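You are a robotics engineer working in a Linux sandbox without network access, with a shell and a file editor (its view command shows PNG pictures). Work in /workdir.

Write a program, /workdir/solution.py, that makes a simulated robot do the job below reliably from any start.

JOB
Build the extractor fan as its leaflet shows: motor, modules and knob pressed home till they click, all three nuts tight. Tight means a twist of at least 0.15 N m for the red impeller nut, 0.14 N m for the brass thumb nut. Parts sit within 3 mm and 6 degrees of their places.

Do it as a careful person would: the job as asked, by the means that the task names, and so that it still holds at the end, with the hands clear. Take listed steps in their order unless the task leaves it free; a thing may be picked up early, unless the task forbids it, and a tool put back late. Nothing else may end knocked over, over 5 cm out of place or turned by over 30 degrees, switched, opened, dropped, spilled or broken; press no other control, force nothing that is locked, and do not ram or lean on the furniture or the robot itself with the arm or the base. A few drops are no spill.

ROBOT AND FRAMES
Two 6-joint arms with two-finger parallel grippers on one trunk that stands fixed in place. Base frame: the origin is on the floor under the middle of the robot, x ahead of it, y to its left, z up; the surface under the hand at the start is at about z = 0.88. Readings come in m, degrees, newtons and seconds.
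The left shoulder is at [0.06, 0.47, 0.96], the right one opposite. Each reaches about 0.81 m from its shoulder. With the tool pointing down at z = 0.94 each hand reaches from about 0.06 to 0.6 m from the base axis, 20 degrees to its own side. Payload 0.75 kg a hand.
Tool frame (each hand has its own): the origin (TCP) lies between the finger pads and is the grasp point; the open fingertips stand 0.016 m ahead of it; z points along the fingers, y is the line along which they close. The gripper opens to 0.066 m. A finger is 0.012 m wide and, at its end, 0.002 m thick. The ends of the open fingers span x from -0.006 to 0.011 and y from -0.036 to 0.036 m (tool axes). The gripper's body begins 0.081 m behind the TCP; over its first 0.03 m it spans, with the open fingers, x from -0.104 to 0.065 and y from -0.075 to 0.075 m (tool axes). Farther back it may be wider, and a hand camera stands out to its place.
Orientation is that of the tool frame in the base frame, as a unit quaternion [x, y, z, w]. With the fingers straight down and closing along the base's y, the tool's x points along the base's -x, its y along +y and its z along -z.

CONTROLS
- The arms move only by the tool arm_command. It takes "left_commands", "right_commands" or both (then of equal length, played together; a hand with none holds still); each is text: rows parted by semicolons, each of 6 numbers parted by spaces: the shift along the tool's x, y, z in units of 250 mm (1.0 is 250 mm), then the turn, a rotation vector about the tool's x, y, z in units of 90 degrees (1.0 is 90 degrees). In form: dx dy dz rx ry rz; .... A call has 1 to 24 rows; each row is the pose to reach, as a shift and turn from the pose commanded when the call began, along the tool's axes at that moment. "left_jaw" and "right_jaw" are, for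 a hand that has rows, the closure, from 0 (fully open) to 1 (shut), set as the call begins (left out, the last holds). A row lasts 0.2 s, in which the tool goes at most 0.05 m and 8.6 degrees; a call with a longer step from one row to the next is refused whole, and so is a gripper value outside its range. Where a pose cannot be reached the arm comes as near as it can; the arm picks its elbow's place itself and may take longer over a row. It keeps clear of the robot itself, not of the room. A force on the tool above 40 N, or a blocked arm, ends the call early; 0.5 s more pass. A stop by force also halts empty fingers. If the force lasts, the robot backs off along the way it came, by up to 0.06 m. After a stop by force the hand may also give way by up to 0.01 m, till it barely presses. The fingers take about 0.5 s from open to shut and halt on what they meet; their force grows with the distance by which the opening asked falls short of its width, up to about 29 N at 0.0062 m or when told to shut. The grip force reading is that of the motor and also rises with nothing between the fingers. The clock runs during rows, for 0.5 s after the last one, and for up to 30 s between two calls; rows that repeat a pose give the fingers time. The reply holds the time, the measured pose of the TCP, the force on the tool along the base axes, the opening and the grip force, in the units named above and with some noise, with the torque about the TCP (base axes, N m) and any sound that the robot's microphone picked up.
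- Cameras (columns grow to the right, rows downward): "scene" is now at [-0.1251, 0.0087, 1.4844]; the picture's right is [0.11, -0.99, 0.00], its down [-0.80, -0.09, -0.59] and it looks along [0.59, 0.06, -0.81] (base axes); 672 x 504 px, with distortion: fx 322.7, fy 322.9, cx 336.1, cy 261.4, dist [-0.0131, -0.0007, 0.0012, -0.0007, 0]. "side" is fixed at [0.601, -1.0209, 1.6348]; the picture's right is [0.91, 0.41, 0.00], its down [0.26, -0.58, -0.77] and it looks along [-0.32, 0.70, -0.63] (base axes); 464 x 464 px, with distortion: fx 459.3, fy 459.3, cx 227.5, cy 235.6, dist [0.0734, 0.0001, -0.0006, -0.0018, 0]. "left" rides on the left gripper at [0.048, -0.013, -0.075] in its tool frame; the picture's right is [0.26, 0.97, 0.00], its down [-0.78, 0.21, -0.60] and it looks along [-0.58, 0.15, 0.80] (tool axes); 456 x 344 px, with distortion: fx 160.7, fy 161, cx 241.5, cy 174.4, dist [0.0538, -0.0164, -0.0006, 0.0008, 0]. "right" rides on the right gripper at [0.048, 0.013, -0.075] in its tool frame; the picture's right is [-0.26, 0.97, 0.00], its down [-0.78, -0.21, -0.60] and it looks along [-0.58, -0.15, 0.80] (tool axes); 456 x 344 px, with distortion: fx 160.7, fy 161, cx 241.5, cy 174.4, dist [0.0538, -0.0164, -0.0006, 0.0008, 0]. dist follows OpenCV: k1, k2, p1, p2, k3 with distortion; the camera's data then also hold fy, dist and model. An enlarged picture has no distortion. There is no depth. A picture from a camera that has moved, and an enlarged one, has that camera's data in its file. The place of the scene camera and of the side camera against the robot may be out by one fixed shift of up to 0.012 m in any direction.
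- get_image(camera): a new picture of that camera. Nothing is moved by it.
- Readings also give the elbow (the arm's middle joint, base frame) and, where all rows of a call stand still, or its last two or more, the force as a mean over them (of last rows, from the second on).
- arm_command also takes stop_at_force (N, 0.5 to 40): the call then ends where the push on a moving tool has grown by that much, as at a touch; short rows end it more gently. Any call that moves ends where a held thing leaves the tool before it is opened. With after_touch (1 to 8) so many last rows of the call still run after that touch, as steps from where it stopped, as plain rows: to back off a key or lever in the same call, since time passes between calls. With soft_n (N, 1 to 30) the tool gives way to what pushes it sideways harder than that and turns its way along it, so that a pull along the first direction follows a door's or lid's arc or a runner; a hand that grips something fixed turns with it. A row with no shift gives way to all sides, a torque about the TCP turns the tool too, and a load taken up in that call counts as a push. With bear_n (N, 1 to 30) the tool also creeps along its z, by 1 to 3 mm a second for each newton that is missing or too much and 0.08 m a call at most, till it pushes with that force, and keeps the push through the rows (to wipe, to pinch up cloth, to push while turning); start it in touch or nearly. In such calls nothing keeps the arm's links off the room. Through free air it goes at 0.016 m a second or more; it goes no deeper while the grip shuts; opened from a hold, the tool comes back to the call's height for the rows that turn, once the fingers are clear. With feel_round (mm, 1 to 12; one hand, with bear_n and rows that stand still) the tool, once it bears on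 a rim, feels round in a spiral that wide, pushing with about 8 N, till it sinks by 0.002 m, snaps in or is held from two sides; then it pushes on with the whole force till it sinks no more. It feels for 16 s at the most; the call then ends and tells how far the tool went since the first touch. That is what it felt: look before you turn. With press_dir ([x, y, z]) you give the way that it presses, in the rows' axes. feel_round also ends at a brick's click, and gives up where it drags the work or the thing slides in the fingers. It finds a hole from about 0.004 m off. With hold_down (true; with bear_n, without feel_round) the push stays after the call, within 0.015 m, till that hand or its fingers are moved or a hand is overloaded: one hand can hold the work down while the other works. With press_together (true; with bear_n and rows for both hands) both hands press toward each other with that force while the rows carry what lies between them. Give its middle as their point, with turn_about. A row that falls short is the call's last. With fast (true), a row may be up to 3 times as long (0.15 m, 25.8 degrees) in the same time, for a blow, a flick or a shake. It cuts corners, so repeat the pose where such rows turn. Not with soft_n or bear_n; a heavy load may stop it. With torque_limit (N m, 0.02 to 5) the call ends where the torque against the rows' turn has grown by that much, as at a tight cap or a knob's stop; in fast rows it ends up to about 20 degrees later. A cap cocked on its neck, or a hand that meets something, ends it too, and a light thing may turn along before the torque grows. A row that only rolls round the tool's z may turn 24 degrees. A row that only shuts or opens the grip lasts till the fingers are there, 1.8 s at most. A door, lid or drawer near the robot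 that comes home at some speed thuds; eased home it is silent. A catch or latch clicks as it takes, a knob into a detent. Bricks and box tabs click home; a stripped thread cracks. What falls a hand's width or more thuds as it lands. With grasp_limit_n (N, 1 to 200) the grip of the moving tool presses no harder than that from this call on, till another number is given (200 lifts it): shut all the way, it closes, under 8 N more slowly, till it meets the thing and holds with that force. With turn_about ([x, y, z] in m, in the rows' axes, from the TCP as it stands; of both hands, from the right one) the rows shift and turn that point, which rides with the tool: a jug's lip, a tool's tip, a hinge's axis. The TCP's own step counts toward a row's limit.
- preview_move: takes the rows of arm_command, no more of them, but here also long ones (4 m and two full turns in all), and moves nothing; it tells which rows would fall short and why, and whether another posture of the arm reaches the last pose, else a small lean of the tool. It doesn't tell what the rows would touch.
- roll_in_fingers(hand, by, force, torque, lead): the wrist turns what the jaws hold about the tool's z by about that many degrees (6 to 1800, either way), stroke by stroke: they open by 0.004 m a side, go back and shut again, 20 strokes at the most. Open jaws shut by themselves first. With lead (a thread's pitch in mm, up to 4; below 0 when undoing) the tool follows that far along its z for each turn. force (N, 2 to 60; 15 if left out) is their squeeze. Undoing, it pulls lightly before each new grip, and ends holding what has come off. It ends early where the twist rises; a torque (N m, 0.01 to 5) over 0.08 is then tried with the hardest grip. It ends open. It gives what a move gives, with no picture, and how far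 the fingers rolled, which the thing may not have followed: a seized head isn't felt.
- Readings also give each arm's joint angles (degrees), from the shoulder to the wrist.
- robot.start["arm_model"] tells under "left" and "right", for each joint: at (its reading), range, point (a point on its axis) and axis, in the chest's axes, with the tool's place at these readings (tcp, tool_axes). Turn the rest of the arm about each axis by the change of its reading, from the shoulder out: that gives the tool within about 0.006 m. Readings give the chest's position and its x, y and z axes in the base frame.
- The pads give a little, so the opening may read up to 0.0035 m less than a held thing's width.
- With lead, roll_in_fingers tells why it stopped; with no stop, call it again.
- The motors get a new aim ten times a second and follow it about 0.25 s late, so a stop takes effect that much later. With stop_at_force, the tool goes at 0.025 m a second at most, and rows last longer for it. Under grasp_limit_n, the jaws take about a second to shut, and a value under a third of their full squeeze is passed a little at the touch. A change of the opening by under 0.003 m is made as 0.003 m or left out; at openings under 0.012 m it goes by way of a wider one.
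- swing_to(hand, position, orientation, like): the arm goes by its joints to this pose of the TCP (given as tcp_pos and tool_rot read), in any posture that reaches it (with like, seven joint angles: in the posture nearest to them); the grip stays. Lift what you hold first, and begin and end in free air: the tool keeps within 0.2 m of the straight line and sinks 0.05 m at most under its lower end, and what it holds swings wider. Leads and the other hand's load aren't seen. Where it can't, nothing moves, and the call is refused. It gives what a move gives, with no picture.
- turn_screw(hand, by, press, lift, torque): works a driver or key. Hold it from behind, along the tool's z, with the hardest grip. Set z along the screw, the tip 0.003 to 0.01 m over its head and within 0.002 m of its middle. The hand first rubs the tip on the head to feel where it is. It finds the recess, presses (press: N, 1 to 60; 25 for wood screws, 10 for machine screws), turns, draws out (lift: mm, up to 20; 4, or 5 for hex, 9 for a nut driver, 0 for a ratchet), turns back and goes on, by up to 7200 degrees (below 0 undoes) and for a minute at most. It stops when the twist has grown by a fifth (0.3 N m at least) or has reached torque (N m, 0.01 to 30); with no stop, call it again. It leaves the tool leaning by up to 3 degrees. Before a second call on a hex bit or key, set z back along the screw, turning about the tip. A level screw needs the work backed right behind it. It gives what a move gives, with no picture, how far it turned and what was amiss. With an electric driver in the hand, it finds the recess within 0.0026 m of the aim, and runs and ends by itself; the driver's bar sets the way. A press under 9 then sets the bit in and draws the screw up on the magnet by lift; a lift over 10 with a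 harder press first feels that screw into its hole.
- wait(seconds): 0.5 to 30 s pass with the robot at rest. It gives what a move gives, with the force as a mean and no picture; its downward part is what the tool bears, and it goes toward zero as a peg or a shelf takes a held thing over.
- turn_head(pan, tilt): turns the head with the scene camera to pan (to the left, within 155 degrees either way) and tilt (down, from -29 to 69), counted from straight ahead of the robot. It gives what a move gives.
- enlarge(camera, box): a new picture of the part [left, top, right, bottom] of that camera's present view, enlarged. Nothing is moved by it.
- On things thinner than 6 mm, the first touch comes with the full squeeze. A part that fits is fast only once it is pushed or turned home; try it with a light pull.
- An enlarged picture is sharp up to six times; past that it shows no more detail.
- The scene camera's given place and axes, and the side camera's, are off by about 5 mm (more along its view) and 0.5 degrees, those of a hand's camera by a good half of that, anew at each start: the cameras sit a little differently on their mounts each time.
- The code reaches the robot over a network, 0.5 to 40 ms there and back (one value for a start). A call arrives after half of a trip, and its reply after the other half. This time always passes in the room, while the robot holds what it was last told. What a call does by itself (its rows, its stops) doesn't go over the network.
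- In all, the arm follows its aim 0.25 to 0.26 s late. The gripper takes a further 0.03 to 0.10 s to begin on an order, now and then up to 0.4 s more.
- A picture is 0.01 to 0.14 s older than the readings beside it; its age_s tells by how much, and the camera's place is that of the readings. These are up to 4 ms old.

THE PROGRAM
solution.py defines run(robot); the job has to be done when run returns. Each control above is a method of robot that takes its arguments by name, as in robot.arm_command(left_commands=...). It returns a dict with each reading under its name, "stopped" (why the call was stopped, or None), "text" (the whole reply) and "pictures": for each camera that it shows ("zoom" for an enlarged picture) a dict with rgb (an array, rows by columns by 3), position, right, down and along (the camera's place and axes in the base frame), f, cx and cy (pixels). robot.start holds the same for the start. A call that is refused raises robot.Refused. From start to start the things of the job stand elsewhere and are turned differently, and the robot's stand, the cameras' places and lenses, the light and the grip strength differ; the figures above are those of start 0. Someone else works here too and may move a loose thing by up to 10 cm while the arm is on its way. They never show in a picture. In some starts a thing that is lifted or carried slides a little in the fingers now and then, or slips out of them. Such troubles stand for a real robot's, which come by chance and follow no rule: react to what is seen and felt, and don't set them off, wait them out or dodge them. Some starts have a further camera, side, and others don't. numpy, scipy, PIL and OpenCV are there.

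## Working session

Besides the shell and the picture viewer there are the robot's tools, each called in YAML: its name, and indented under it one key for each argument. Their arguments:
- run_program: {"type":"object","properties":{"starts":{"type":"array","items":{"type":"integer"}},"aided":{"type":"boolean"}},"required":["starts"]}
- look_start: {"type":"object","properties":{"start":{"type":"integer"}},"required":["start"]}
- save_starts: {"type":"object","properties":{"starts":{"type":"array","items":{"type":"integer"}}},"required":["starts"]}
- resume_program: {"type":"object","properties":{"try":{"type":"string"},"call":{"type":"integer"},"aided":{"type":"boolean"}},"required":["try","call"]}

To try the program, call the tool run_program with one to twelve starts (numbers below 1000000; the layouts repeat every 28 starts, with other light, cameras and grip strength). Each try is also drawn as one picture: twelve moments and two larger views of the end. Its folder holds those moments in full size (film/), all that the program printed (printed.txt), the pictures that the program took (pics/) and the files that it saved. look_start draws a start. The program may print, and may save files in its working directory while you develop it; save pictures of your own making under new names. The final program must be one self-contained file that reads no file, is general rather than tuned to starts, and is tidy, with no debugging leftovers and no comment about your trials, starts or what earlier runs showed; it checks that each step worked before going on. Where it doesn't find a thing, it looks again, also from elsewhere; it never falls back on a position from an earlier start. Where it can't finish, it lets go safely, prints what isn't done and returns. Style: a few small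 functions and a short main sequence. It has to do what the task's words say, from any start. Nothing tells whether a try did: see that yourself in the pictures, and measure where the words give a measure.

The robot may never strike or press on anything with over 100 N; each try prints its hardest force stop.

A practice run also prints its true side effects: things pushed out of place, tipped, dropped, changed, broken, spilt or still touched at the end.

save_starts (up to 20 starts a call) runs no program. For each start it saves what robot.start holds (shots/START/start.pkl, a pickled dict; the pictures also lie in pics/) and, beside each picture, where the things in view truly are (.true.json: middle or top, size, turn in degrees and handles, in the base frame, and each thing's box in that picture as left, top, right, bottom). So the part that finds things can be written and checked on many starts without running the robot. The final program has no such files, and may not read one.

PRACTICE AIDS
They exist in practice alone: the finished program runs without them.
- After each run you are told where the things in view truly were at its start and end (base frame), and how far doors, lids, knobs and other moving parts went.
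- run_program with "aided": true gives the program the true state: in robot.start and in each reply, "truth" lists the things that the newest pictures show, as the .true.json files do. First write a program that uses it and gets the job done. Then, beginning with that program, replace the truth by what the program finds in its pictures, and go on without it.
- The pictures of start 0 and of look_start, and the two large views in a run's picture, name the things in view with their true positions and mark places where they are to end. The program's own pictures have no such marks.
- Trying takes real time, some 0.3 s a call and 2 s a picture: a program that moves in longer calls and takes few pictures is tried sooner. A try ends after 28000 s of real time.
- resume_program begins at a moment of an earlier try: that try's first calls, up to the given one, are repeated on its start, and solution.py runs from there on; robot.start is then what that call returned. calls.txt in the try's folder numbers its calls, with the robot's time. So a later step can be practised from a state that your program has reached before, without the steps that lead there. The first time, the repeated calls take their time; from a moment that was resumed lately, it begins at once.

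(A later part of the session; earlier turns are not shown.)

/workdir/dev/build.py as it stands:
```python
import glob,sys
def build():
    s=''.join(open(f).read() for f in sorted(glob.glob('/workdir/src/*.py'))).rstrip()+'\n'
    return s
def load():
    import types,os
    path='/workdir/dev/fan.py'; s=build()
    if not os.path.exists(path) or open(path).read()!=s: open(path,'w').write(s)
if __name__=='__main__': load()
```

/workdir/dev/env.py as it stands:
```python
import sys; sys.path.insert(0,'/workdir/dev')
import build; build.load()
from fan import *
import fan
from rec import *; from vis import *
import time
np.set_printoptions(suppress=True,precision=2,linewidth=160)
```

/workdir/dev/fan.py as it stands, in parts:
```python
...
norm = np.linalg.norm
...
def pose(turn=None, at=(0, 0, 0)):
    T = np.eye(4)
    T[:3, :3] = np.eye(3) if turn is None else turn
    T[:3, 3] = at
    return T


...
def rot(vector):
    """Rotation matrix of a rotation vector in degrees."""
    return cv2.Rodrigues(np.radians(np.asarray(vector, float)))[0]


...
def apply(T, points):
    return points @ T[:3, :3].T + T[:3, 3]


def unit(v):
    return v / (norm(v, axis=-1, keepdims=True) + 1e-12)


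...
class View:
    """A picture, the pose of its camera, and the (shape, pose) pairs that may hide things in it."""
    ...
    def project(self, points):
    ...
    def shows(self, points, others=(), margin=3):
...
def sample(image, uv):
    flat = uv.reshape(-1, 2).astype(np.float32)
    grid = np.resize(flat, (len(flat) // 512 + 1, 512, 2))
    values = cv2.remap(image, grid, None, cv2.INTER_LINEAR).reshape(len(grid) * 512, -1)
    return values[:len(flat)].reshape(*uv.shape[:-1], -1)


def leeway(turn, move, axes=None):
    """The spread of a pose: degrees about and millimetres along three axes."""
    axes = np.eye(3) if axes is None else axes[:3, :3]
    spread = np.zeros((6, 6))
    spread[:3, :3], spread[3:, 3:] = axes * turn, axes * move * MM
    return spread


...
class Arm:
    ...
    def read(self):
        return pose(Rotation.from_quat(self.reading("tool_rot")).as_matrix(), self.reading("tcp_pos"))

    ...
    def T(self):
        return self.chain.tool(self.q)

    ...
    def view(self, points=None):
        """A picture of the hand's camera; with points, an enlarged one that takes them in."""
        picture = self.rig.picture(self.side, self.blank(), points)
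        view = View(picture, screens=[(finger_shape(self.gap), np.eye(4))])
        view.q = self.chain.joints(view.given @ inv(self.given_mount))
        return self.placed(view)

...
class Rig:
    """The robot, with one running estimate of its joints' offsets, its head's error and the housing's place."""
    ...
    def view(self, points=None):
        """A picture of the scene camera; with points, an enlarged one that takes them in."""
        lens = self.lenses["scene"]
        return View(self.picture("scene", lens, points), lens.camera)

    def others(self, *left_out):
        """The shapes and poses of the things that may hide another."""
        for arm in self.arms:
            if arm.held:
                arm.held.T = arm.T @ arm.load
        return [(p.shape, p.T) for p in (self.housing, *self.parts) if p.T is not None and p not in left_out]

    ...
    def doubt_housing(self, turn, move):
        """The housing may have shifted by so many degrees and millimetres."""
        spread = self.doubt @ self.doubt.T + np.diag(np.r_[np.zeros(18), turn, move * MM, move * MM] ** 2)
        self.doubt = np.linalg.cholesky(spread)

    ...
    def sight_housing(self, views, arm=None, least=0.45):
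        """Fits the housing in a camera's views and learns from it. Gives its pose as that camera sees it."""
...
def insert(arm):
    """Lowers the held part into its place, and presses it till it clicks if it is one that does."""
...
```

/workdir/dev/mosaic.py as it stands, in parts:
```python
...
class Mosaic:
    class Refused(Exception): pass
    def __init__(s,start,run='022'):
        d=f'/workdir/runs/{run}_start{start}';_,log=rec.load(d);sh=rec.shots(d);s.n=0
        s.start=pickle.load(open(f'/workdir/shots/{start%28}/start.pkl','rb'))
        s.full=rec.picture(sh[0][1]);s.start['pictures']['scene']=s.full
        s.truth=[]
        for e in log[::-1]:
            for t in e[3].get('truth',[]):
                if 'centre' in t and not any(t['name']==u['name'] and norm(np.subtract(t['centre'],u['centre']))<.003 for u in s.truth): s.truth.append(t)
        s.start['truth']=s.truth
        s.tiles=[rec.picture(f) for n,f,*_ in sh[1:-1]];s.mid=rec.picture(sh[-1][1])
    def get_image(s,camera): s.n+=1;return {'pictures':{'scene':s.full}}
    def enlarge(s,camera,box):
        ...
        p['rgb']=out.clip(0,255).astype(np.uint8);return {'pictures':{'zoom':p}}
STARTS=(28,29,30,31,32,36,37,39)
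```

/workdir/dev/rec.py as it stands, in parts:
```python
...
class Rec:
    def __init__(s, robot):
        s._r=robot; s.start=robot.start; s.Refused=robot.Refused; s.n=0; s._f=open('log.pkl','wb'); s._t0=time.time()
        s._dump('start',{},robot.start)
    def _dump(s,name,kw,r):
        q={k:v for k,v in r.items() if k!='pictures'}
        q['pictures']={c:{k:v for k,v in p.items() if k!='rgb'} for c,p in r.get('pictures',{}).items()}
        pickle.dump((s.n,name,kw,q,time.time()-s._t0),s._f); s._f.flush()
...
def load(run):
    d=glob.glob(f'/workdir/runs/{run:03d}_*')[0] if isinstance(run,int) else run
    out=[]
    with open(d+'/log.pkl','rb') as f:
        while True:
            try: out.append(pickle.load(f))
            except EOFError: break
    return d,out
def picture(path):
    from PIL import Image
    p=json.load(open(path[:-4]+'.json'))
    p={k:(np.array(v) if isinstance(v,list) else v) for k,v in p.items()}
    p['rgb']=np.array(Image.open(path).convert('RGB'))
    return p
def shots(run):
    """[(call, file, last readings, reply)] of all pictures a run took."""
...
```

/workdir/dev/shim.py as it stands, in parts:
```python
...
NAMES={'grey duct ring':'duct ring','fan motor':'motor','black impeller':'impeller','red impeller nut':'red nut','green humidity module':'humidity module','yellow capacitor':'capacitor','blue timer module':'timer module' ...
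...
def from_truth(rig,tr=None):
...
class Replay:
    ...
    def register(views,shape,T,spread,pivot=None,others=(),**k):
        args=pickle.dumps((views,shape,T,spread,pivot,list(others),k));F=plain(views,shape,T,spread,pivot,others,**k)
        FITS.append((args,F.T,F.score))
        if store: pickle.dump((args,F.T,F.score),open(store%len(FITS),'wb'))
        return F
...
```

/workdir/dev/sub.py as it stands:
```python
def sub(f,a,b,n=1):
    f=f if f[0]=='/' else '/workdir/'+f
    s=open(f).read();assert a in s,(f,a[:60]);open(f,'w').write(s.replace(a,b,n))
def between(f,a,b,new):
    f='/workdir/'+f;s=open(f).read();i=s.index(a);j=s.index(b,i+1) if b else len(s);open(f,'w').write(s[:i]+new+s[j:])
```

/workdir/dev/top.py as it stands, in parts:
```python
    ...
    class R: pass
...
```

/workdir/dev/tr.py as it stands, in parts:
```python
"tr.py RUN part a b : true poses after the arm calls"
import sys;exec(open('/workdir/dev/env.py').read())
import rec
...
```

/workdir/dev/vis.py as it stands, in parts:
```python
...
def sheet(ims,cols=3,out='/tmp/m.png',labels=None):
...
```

```bash
cd /workdir && cat > /tmp/pack.py <<'E'
exec(open('/workdir/dev/env.py').read())
import rec,pickle,glob
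for d in sorted(glob.glob('/workdir/runs/03[45]_start*')):
    start=int(d.split('start')[1]);_,log=rec.load(d);sh=rec.shots(d)
    st=dict(log[0][3]);st['pictures']={c:rec.picture(f'{d}/pics/000_{c}.png') for c in st['pictures']}
    truth=[]
    for e in log[::-1]:
        for t in e[3].get('truth',[]):
            if 'centre' in t and not any(t['name']==u['name'] and norm(np.subtract(t['centre'],u['centre']))<.003 for u in truth): truth.append(t)
    last=[e[3] for e in log if 'clock' in e[3]][-1]
    pickle.dump(dict(start=st,truth=truth,last=last,full=rec.picture(sh[0][1]),tiles=[rec.picture(f) for n,f,*_ in sh[1:-1]],mid=rec.picture(sh[-1][1])),open(f'/workdir/data/mosaic{start}.pkl','wb'))
    print(start,len(sh),len(truth),list(st['pictures']),st['head pan, tilt'],st['left_tcp_pos'],st['right_tcp_pos'])
E
python /tmp/pack.py
python - <<'E'
import sys;sys.path.insert(0,'/workdir/dev')
from sub import *
between('dev/mosaic.py',"    def __init__(s,start,run","    def get_image","""    def __init__(s,start):
        d=pickle.load(open(f'/workdir/data/mosaic{start}.pkl','rb'));s.n=0
        s.start,s.full,s.truth,s.tiles,s.mid=(d[k] for k in('start','full','truth','tiles','mid'));s.first=s.start['pictures']['scene']
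        s.start['truth']=s.truth;s.start.update({k:v for k,v in d['last'].items() if k not in('pictures','truth')})
""")
sub('dev/mosaic.py',"STARTS=(28,29,30,31,32,36,37,39)","STARTS=(28,29,30,31,32,33,34,36,37,38,39,40,41)")
E
cat > /tmp/t.py <<'E'
exec(open('/workdir/dev/mosaic.py').read())
sheet([Mosaic(s).full['rgb'][60:430] for s in STARTS[:12]],3,labels=STARTS)
E
python /tmp/t.py
```

```text
28 17 19 ['scene', 'right', 'left', 'side'] [9.4, 50.6] [0.3078, 0.1767, 1.1012] [0.288, -0.039, 1.0998]
29 14 18 ['scene', 'right', 'left', 'side'] [-8.6, 62.2] [0.396, 0.4698, 1.0979] [0.3046, -0.3241, 1.1024]
30 12 18 ['scene', 'right', 'left', 'side'] [1.3, 44.4] [0.3106, 0.1716, 1.1029] [0.274, -0.0964, 1.1019]
31 10 19 ['scene', 'right', 'left', 'side'] [3.3, 39.7] [0.3086, 0.1745, 1.1011] [0.2716, -0.1, 1.1012]
32 10 16 ['scene', 'right', 'left', 'side'] [-2.6, 51.8] [0.3544, 0.6875, 1.0891] [0.2625, -0.1227, 1.1028]
33 12 19 ['scene', 'right', 'left', 'side'] [0.8, 45.8] [0.2922, 0.2015, 1.1019] [0.2859, -0.0513, 1.1005]
34 12 18 ['scene', 'right', 'left', 'side'] [5.1, 50.0] [0.2722, 0.101, 1.1008] [0.2742, -0.0945, 1.1004]
36 10 16 ['scene', 'right', 'left', 'side'] [-6.1, 41.3] [0.2662, 0.1168, 1.1029] [0.2784, -0.0798, 1.1014]
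37 12 16 ['scene', 'right', 'left', 'side'] [-4.1, 51.5] [0.2681, 0.1127, 1.1012] [0.2726, -0.0991, 1.1004]
38 17 19 ['scene', 'right', 'left', 'side'] [7.7, 47.4] [0.2598, 0.1304, 1.1018] [0.2729, -0.0983, 1.1304]
39 10 16 ['scene', 'right', 'left', 'side'] [7.9, 51.4] [0.2576, 0.1343, 1.1241] [0.2715, -0.1019, 1.101]
40 17 20 ['scene', 'right', 'left', 'side'] [4.0, 58.8] [0.2972, 0.1929, 1.1331] [0.2789, -0.079, 1.1005]
41 17 20 ['scene', 'right', 'left', 'side'] [8.6, 52.6] [0.2968, 0.1937, 1.1022] [0.2829, -0.0641, 1.1003]
```

View /tmp/m.png

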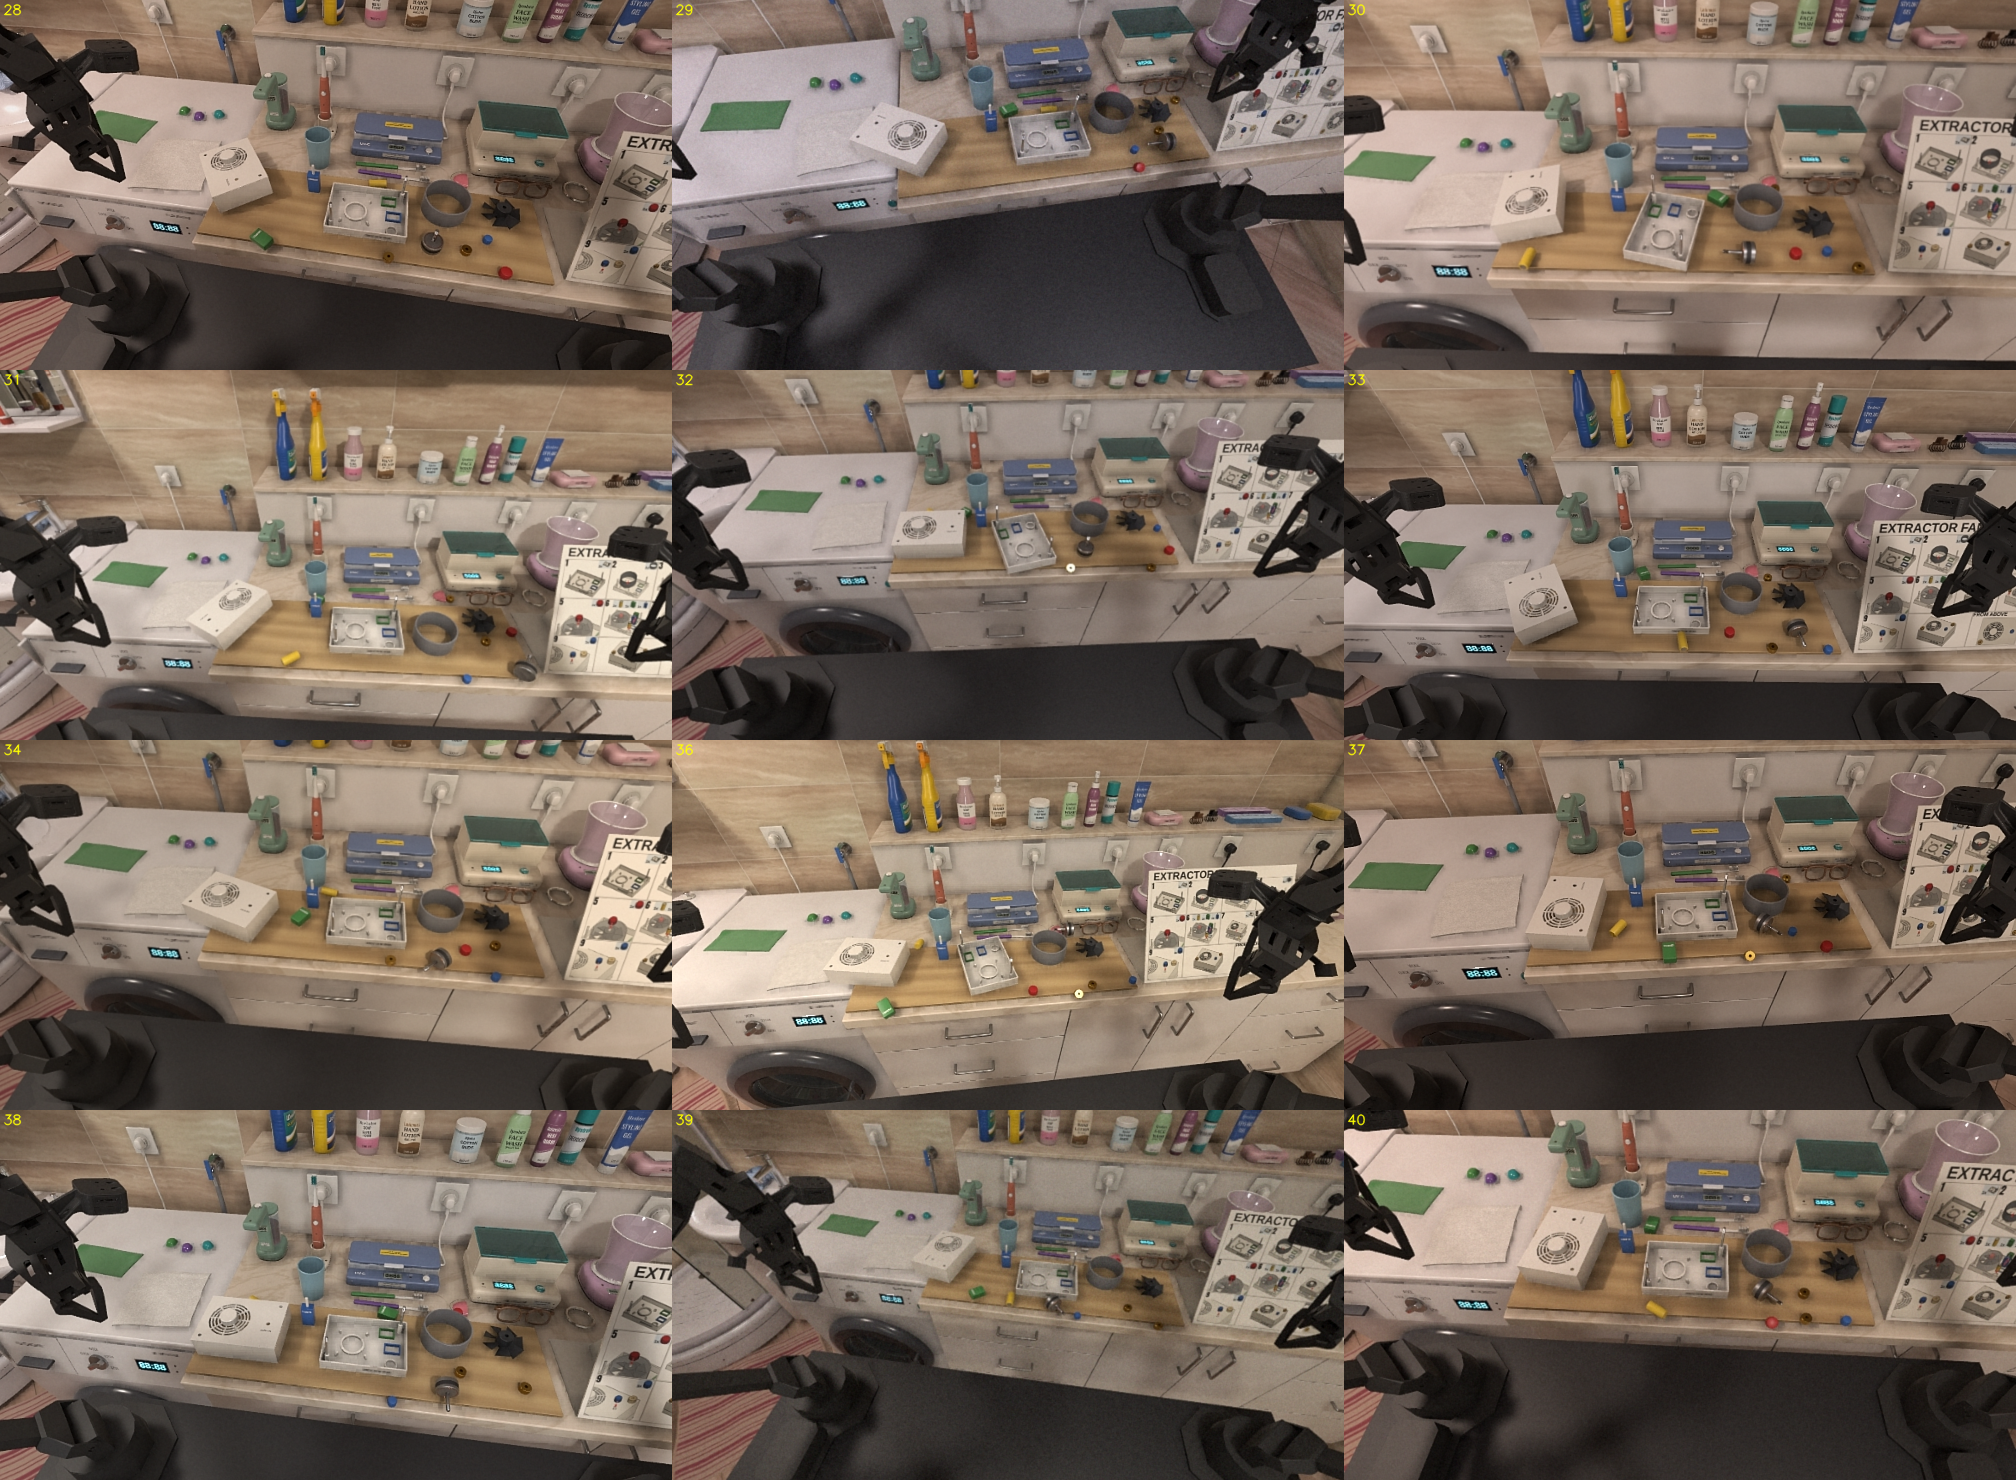

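```bash
cd /workdir && cat > dev/refs.py <<'E'
"reference poses in the mosaics (camera as given): data/ref.pkl {start:[(name,T,score)]}"
exec(open('/workdir/dev/mosaic.py').read())
import shim;shim._log=open('/dev/null','w')
out={}
for s in map(int,sys.argv[2:]):
    r=Mosaic(s);rig=Rig(r);from_truth(rig);rig.doubt_housing(.5,.3)
    H=rig.sight_housing([rig.view(rig.housing.corners)],least=.2);txt='%d H %.2f'%(s,rig.fit.score)
    for t in r.truth:
        for p in rig.parts:
            if p.T is not None and t['name'] in NAMES and norm(p.centre-t['centre'])<1e-3:
                c=p.centre;v=rig.view(c+np.array([[1,1,1],[-1,-1,-1],[1,-1,0],[-1,1,0]])*p.radius*1.3)
                if t['tilt']>12: hyp=[rot(Z*a)@rot(X*t['tilt'])@rot(Z*b) for a in range(0,360,20) for b in((0,) if p.round else(0,90))]
                else: hyp=[p.T[:3,:3]@rot(Z*a) for a in((0,13,26,39) if p.name=='impeller' else(0,))]
                F=max((register([v],p.shape,pose(R,c-R@p.middle),leeway(6,1.5),others=rig.others(p),keep=1) for R in hyp),key=lambda f:f.score)
                p.T=F.T;txt+=' | %s t%d %.2f %.1f'%(p.name[:4],t['tilt'],F.score,norm(p.centre-c)*1e3)
    print(txt,flush=True)
    pickle.dump(dict(camera=rig.lenses['scene'].camera,board=rig.board,poses=[p.T for p in(rig.housing,*rig.parts)]),open(f'/workdir/data/ref{s}.pkl','wb'))
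E
export OMP_NUM_THREADS=1; python -c "exec(open('/workdir/dev/env.py').read())"; time (python dev/refs.py x 28 29 30 31 32 33 34 > /tmp/a.txt 2>&1 & python dev/refs.py x 36 37 38 39 40 41 > /tmp/b.txt 2>&1; wait); cat /tmp/a.txt /tmp/b.txt
```

```text
28 H 0.74 | duct t0 0.74 1.1 | impe t0 0.47 0.9 | cove t7 0.79 0.7 | moto t0 0.71 0.6 | red  t0 0.74 0.7 | time t0 0.67 0.8 | humi t90 0.64 0.7 | capa t90 0.55 0.3 | bras t0 0.72 0.8 | bras t0 0.67 0.6 | knob t0 0.77 0.5
29 H 0.69 | duct t0 0.63 2.1 | impe t0 0.43 1.4 | cove t0 0.79 1.3 | moto t90 0.59 1.6 | red  t38 0.71 1.4 | time t0 0.64 0.6 | humi t90 0.60 1.8 | capa t90 0.53 0.5 | bras t0 0.72 1.2 | bras t0 0.72 1.6 | knob t0 0.75 0.9
30 H 0.71 | duct t0 0.70 1.2 | impe t0 0.45 1.4 | cove t5 0.76 1.1 | moto t90 0.55 1.3 | red  t0 0.68 0.9 | time t0 0.67 1.0 | humi t90 0.67 0.2 | capa t90 0.80 1.1 | bras t0 0.75 1.0 | bras t24 0.65 0.7 | knob t0 0.73 0.6
31 H 0.72 | duct t0 0.78 2.0 | impe t0 0.49 1.5 | cove t8 0.80 1.1 | moto t88 0.72 1.4 | red  t0 0.69 0.9 | time t0 0.62 0.4 | humi t90 0.64 0.3 | capa t90 0.58 0.6 | bras t0 0.74 1.2 | bras t0 0.63 1.2 | knob t0 0.77 0.9
32 H 0.74 | duct t0 0.70 1.5 | impe t0 0.44 0.8 | cove t0 0.80 0.2 | moto t0 0.65 0.8 | red  t0 0.73 1.2 | time t0 0.63 0.4 | humi t90 0.76 6.9 | capa t90 0.82 0.8 | bras t0 0.77 0.7 | bras t37 0.75 2.2 | knob t0 0.76 0.7
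33 H 0.74 | duct t0 0.75 1.8 | impe t0 0.47 1.0 | cove t0 0.81 1.0 | moto t90 0.68 1.5 | red  t0 0.76 0.8 | time t0 0.68 1.0 | humi t79 0.63 0.5 | capa t90 0.78 0.6 | bras t0 0.78 0.6 | bras t0 0.69 0.4 | knob t0 0.79 0.2
34 H 0.72 | duct t0 0.74 1.2 | impe t0 0.46 2.3 | cove t0 0.79 2.8 | moto t90 0.71 1.7 | red  t0 0.72 1.5 | time t0 0.63 1.3 | humi t90 0.65 1.5 | capa t90 0.64 0.6 | bras t0 0.75 0.8 | bras t0 0.73 0.7 | knob t0 0.70 1.2
36 H 0.74 | duct t0 0.73 0.6 | impe t0 0.50 0.4 | cove t0 0.78 1.0 | moto t90 0.54 1.3 | red  t0 0.80 0.8 | time t0 0.65 0.5 | humi t108 0.47 3.8 | capa t111 0.71 0.3 | bras t0 0.75 0.7 | bras t37 0.69 0.9 | knob t0 0.69 0.6
37 H 0.72 | duct t0 0.72 1.9 | impe t0 0.42 0.8 | cove t0 0.80 2.4 | moto t90 0.57 2.0 | red  t0 0.69 0.9 | time t0 0.58 0.6 | humi t90 0.58 0.9 | capa t90 0.74 0.5 | bras t41 0.72 0.6 | bras t0 0.69 0.5 | knob t0 0.76 0.3
38 H 0.72 | duct t0 0.76 1.7 | impe t0 0.47 2.1 | cove t0 0.82 2.0 | moto t90 0.71 1.5 | red  t24 0.84 0.5 | time t0 0.66 0.6 | humi t90 0.57 0.7 | capa t90 0.90 3.8 | bras t0 0.70 0.9 | bras t0 0.75 0.9 | knob t0 0.74 0.6
39 H 0.71 | duct t0 0.67 1.4 | impe t0 0.43 1.6 | cove t4 0.78 2.5 | moto t90 0.58 1.6 | red  t30 0.89 1.8 | time t0 0.58 0.8 | humi t90 0.61 1.0 | capa t90 0.77 0.6 | bras t0 0.74 0.5 | bras t0 0.76 0.7 | knob t90 0.69 1.2
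40 H 0.71 | duct t0 0.69 1.7 | impe t0 0.46 1.7 | cove t0 0.81 1.8 | moto t90 0.54 1.1 | red  t31 0.74 1.0 | time t0 0.64 0.9 | humi t90 0.60 1.9 | capa t90 0.65 1.3 | bras t0 0.67 1.6 | bras t0 0.73 1.6 | knob t0 0.74 1.7
41 H 0.71 | duct t0 0.71 1.4 | impe t0 0.43 1.0 | cove t0 0.82 0.9 | moto t90 0.61 0.9 | red  t0 0.72 0.9 | time t0 0.65 0.5 | humi t90 0.55 0.6 | capa t90 0.64 0.2 | bras t0 0.71 0.6 | bras t36 0.73 0.5 | knob t0 0.73 0.4
real	1m28.406s
user	2m50.772s
sys	0m2.977s
```

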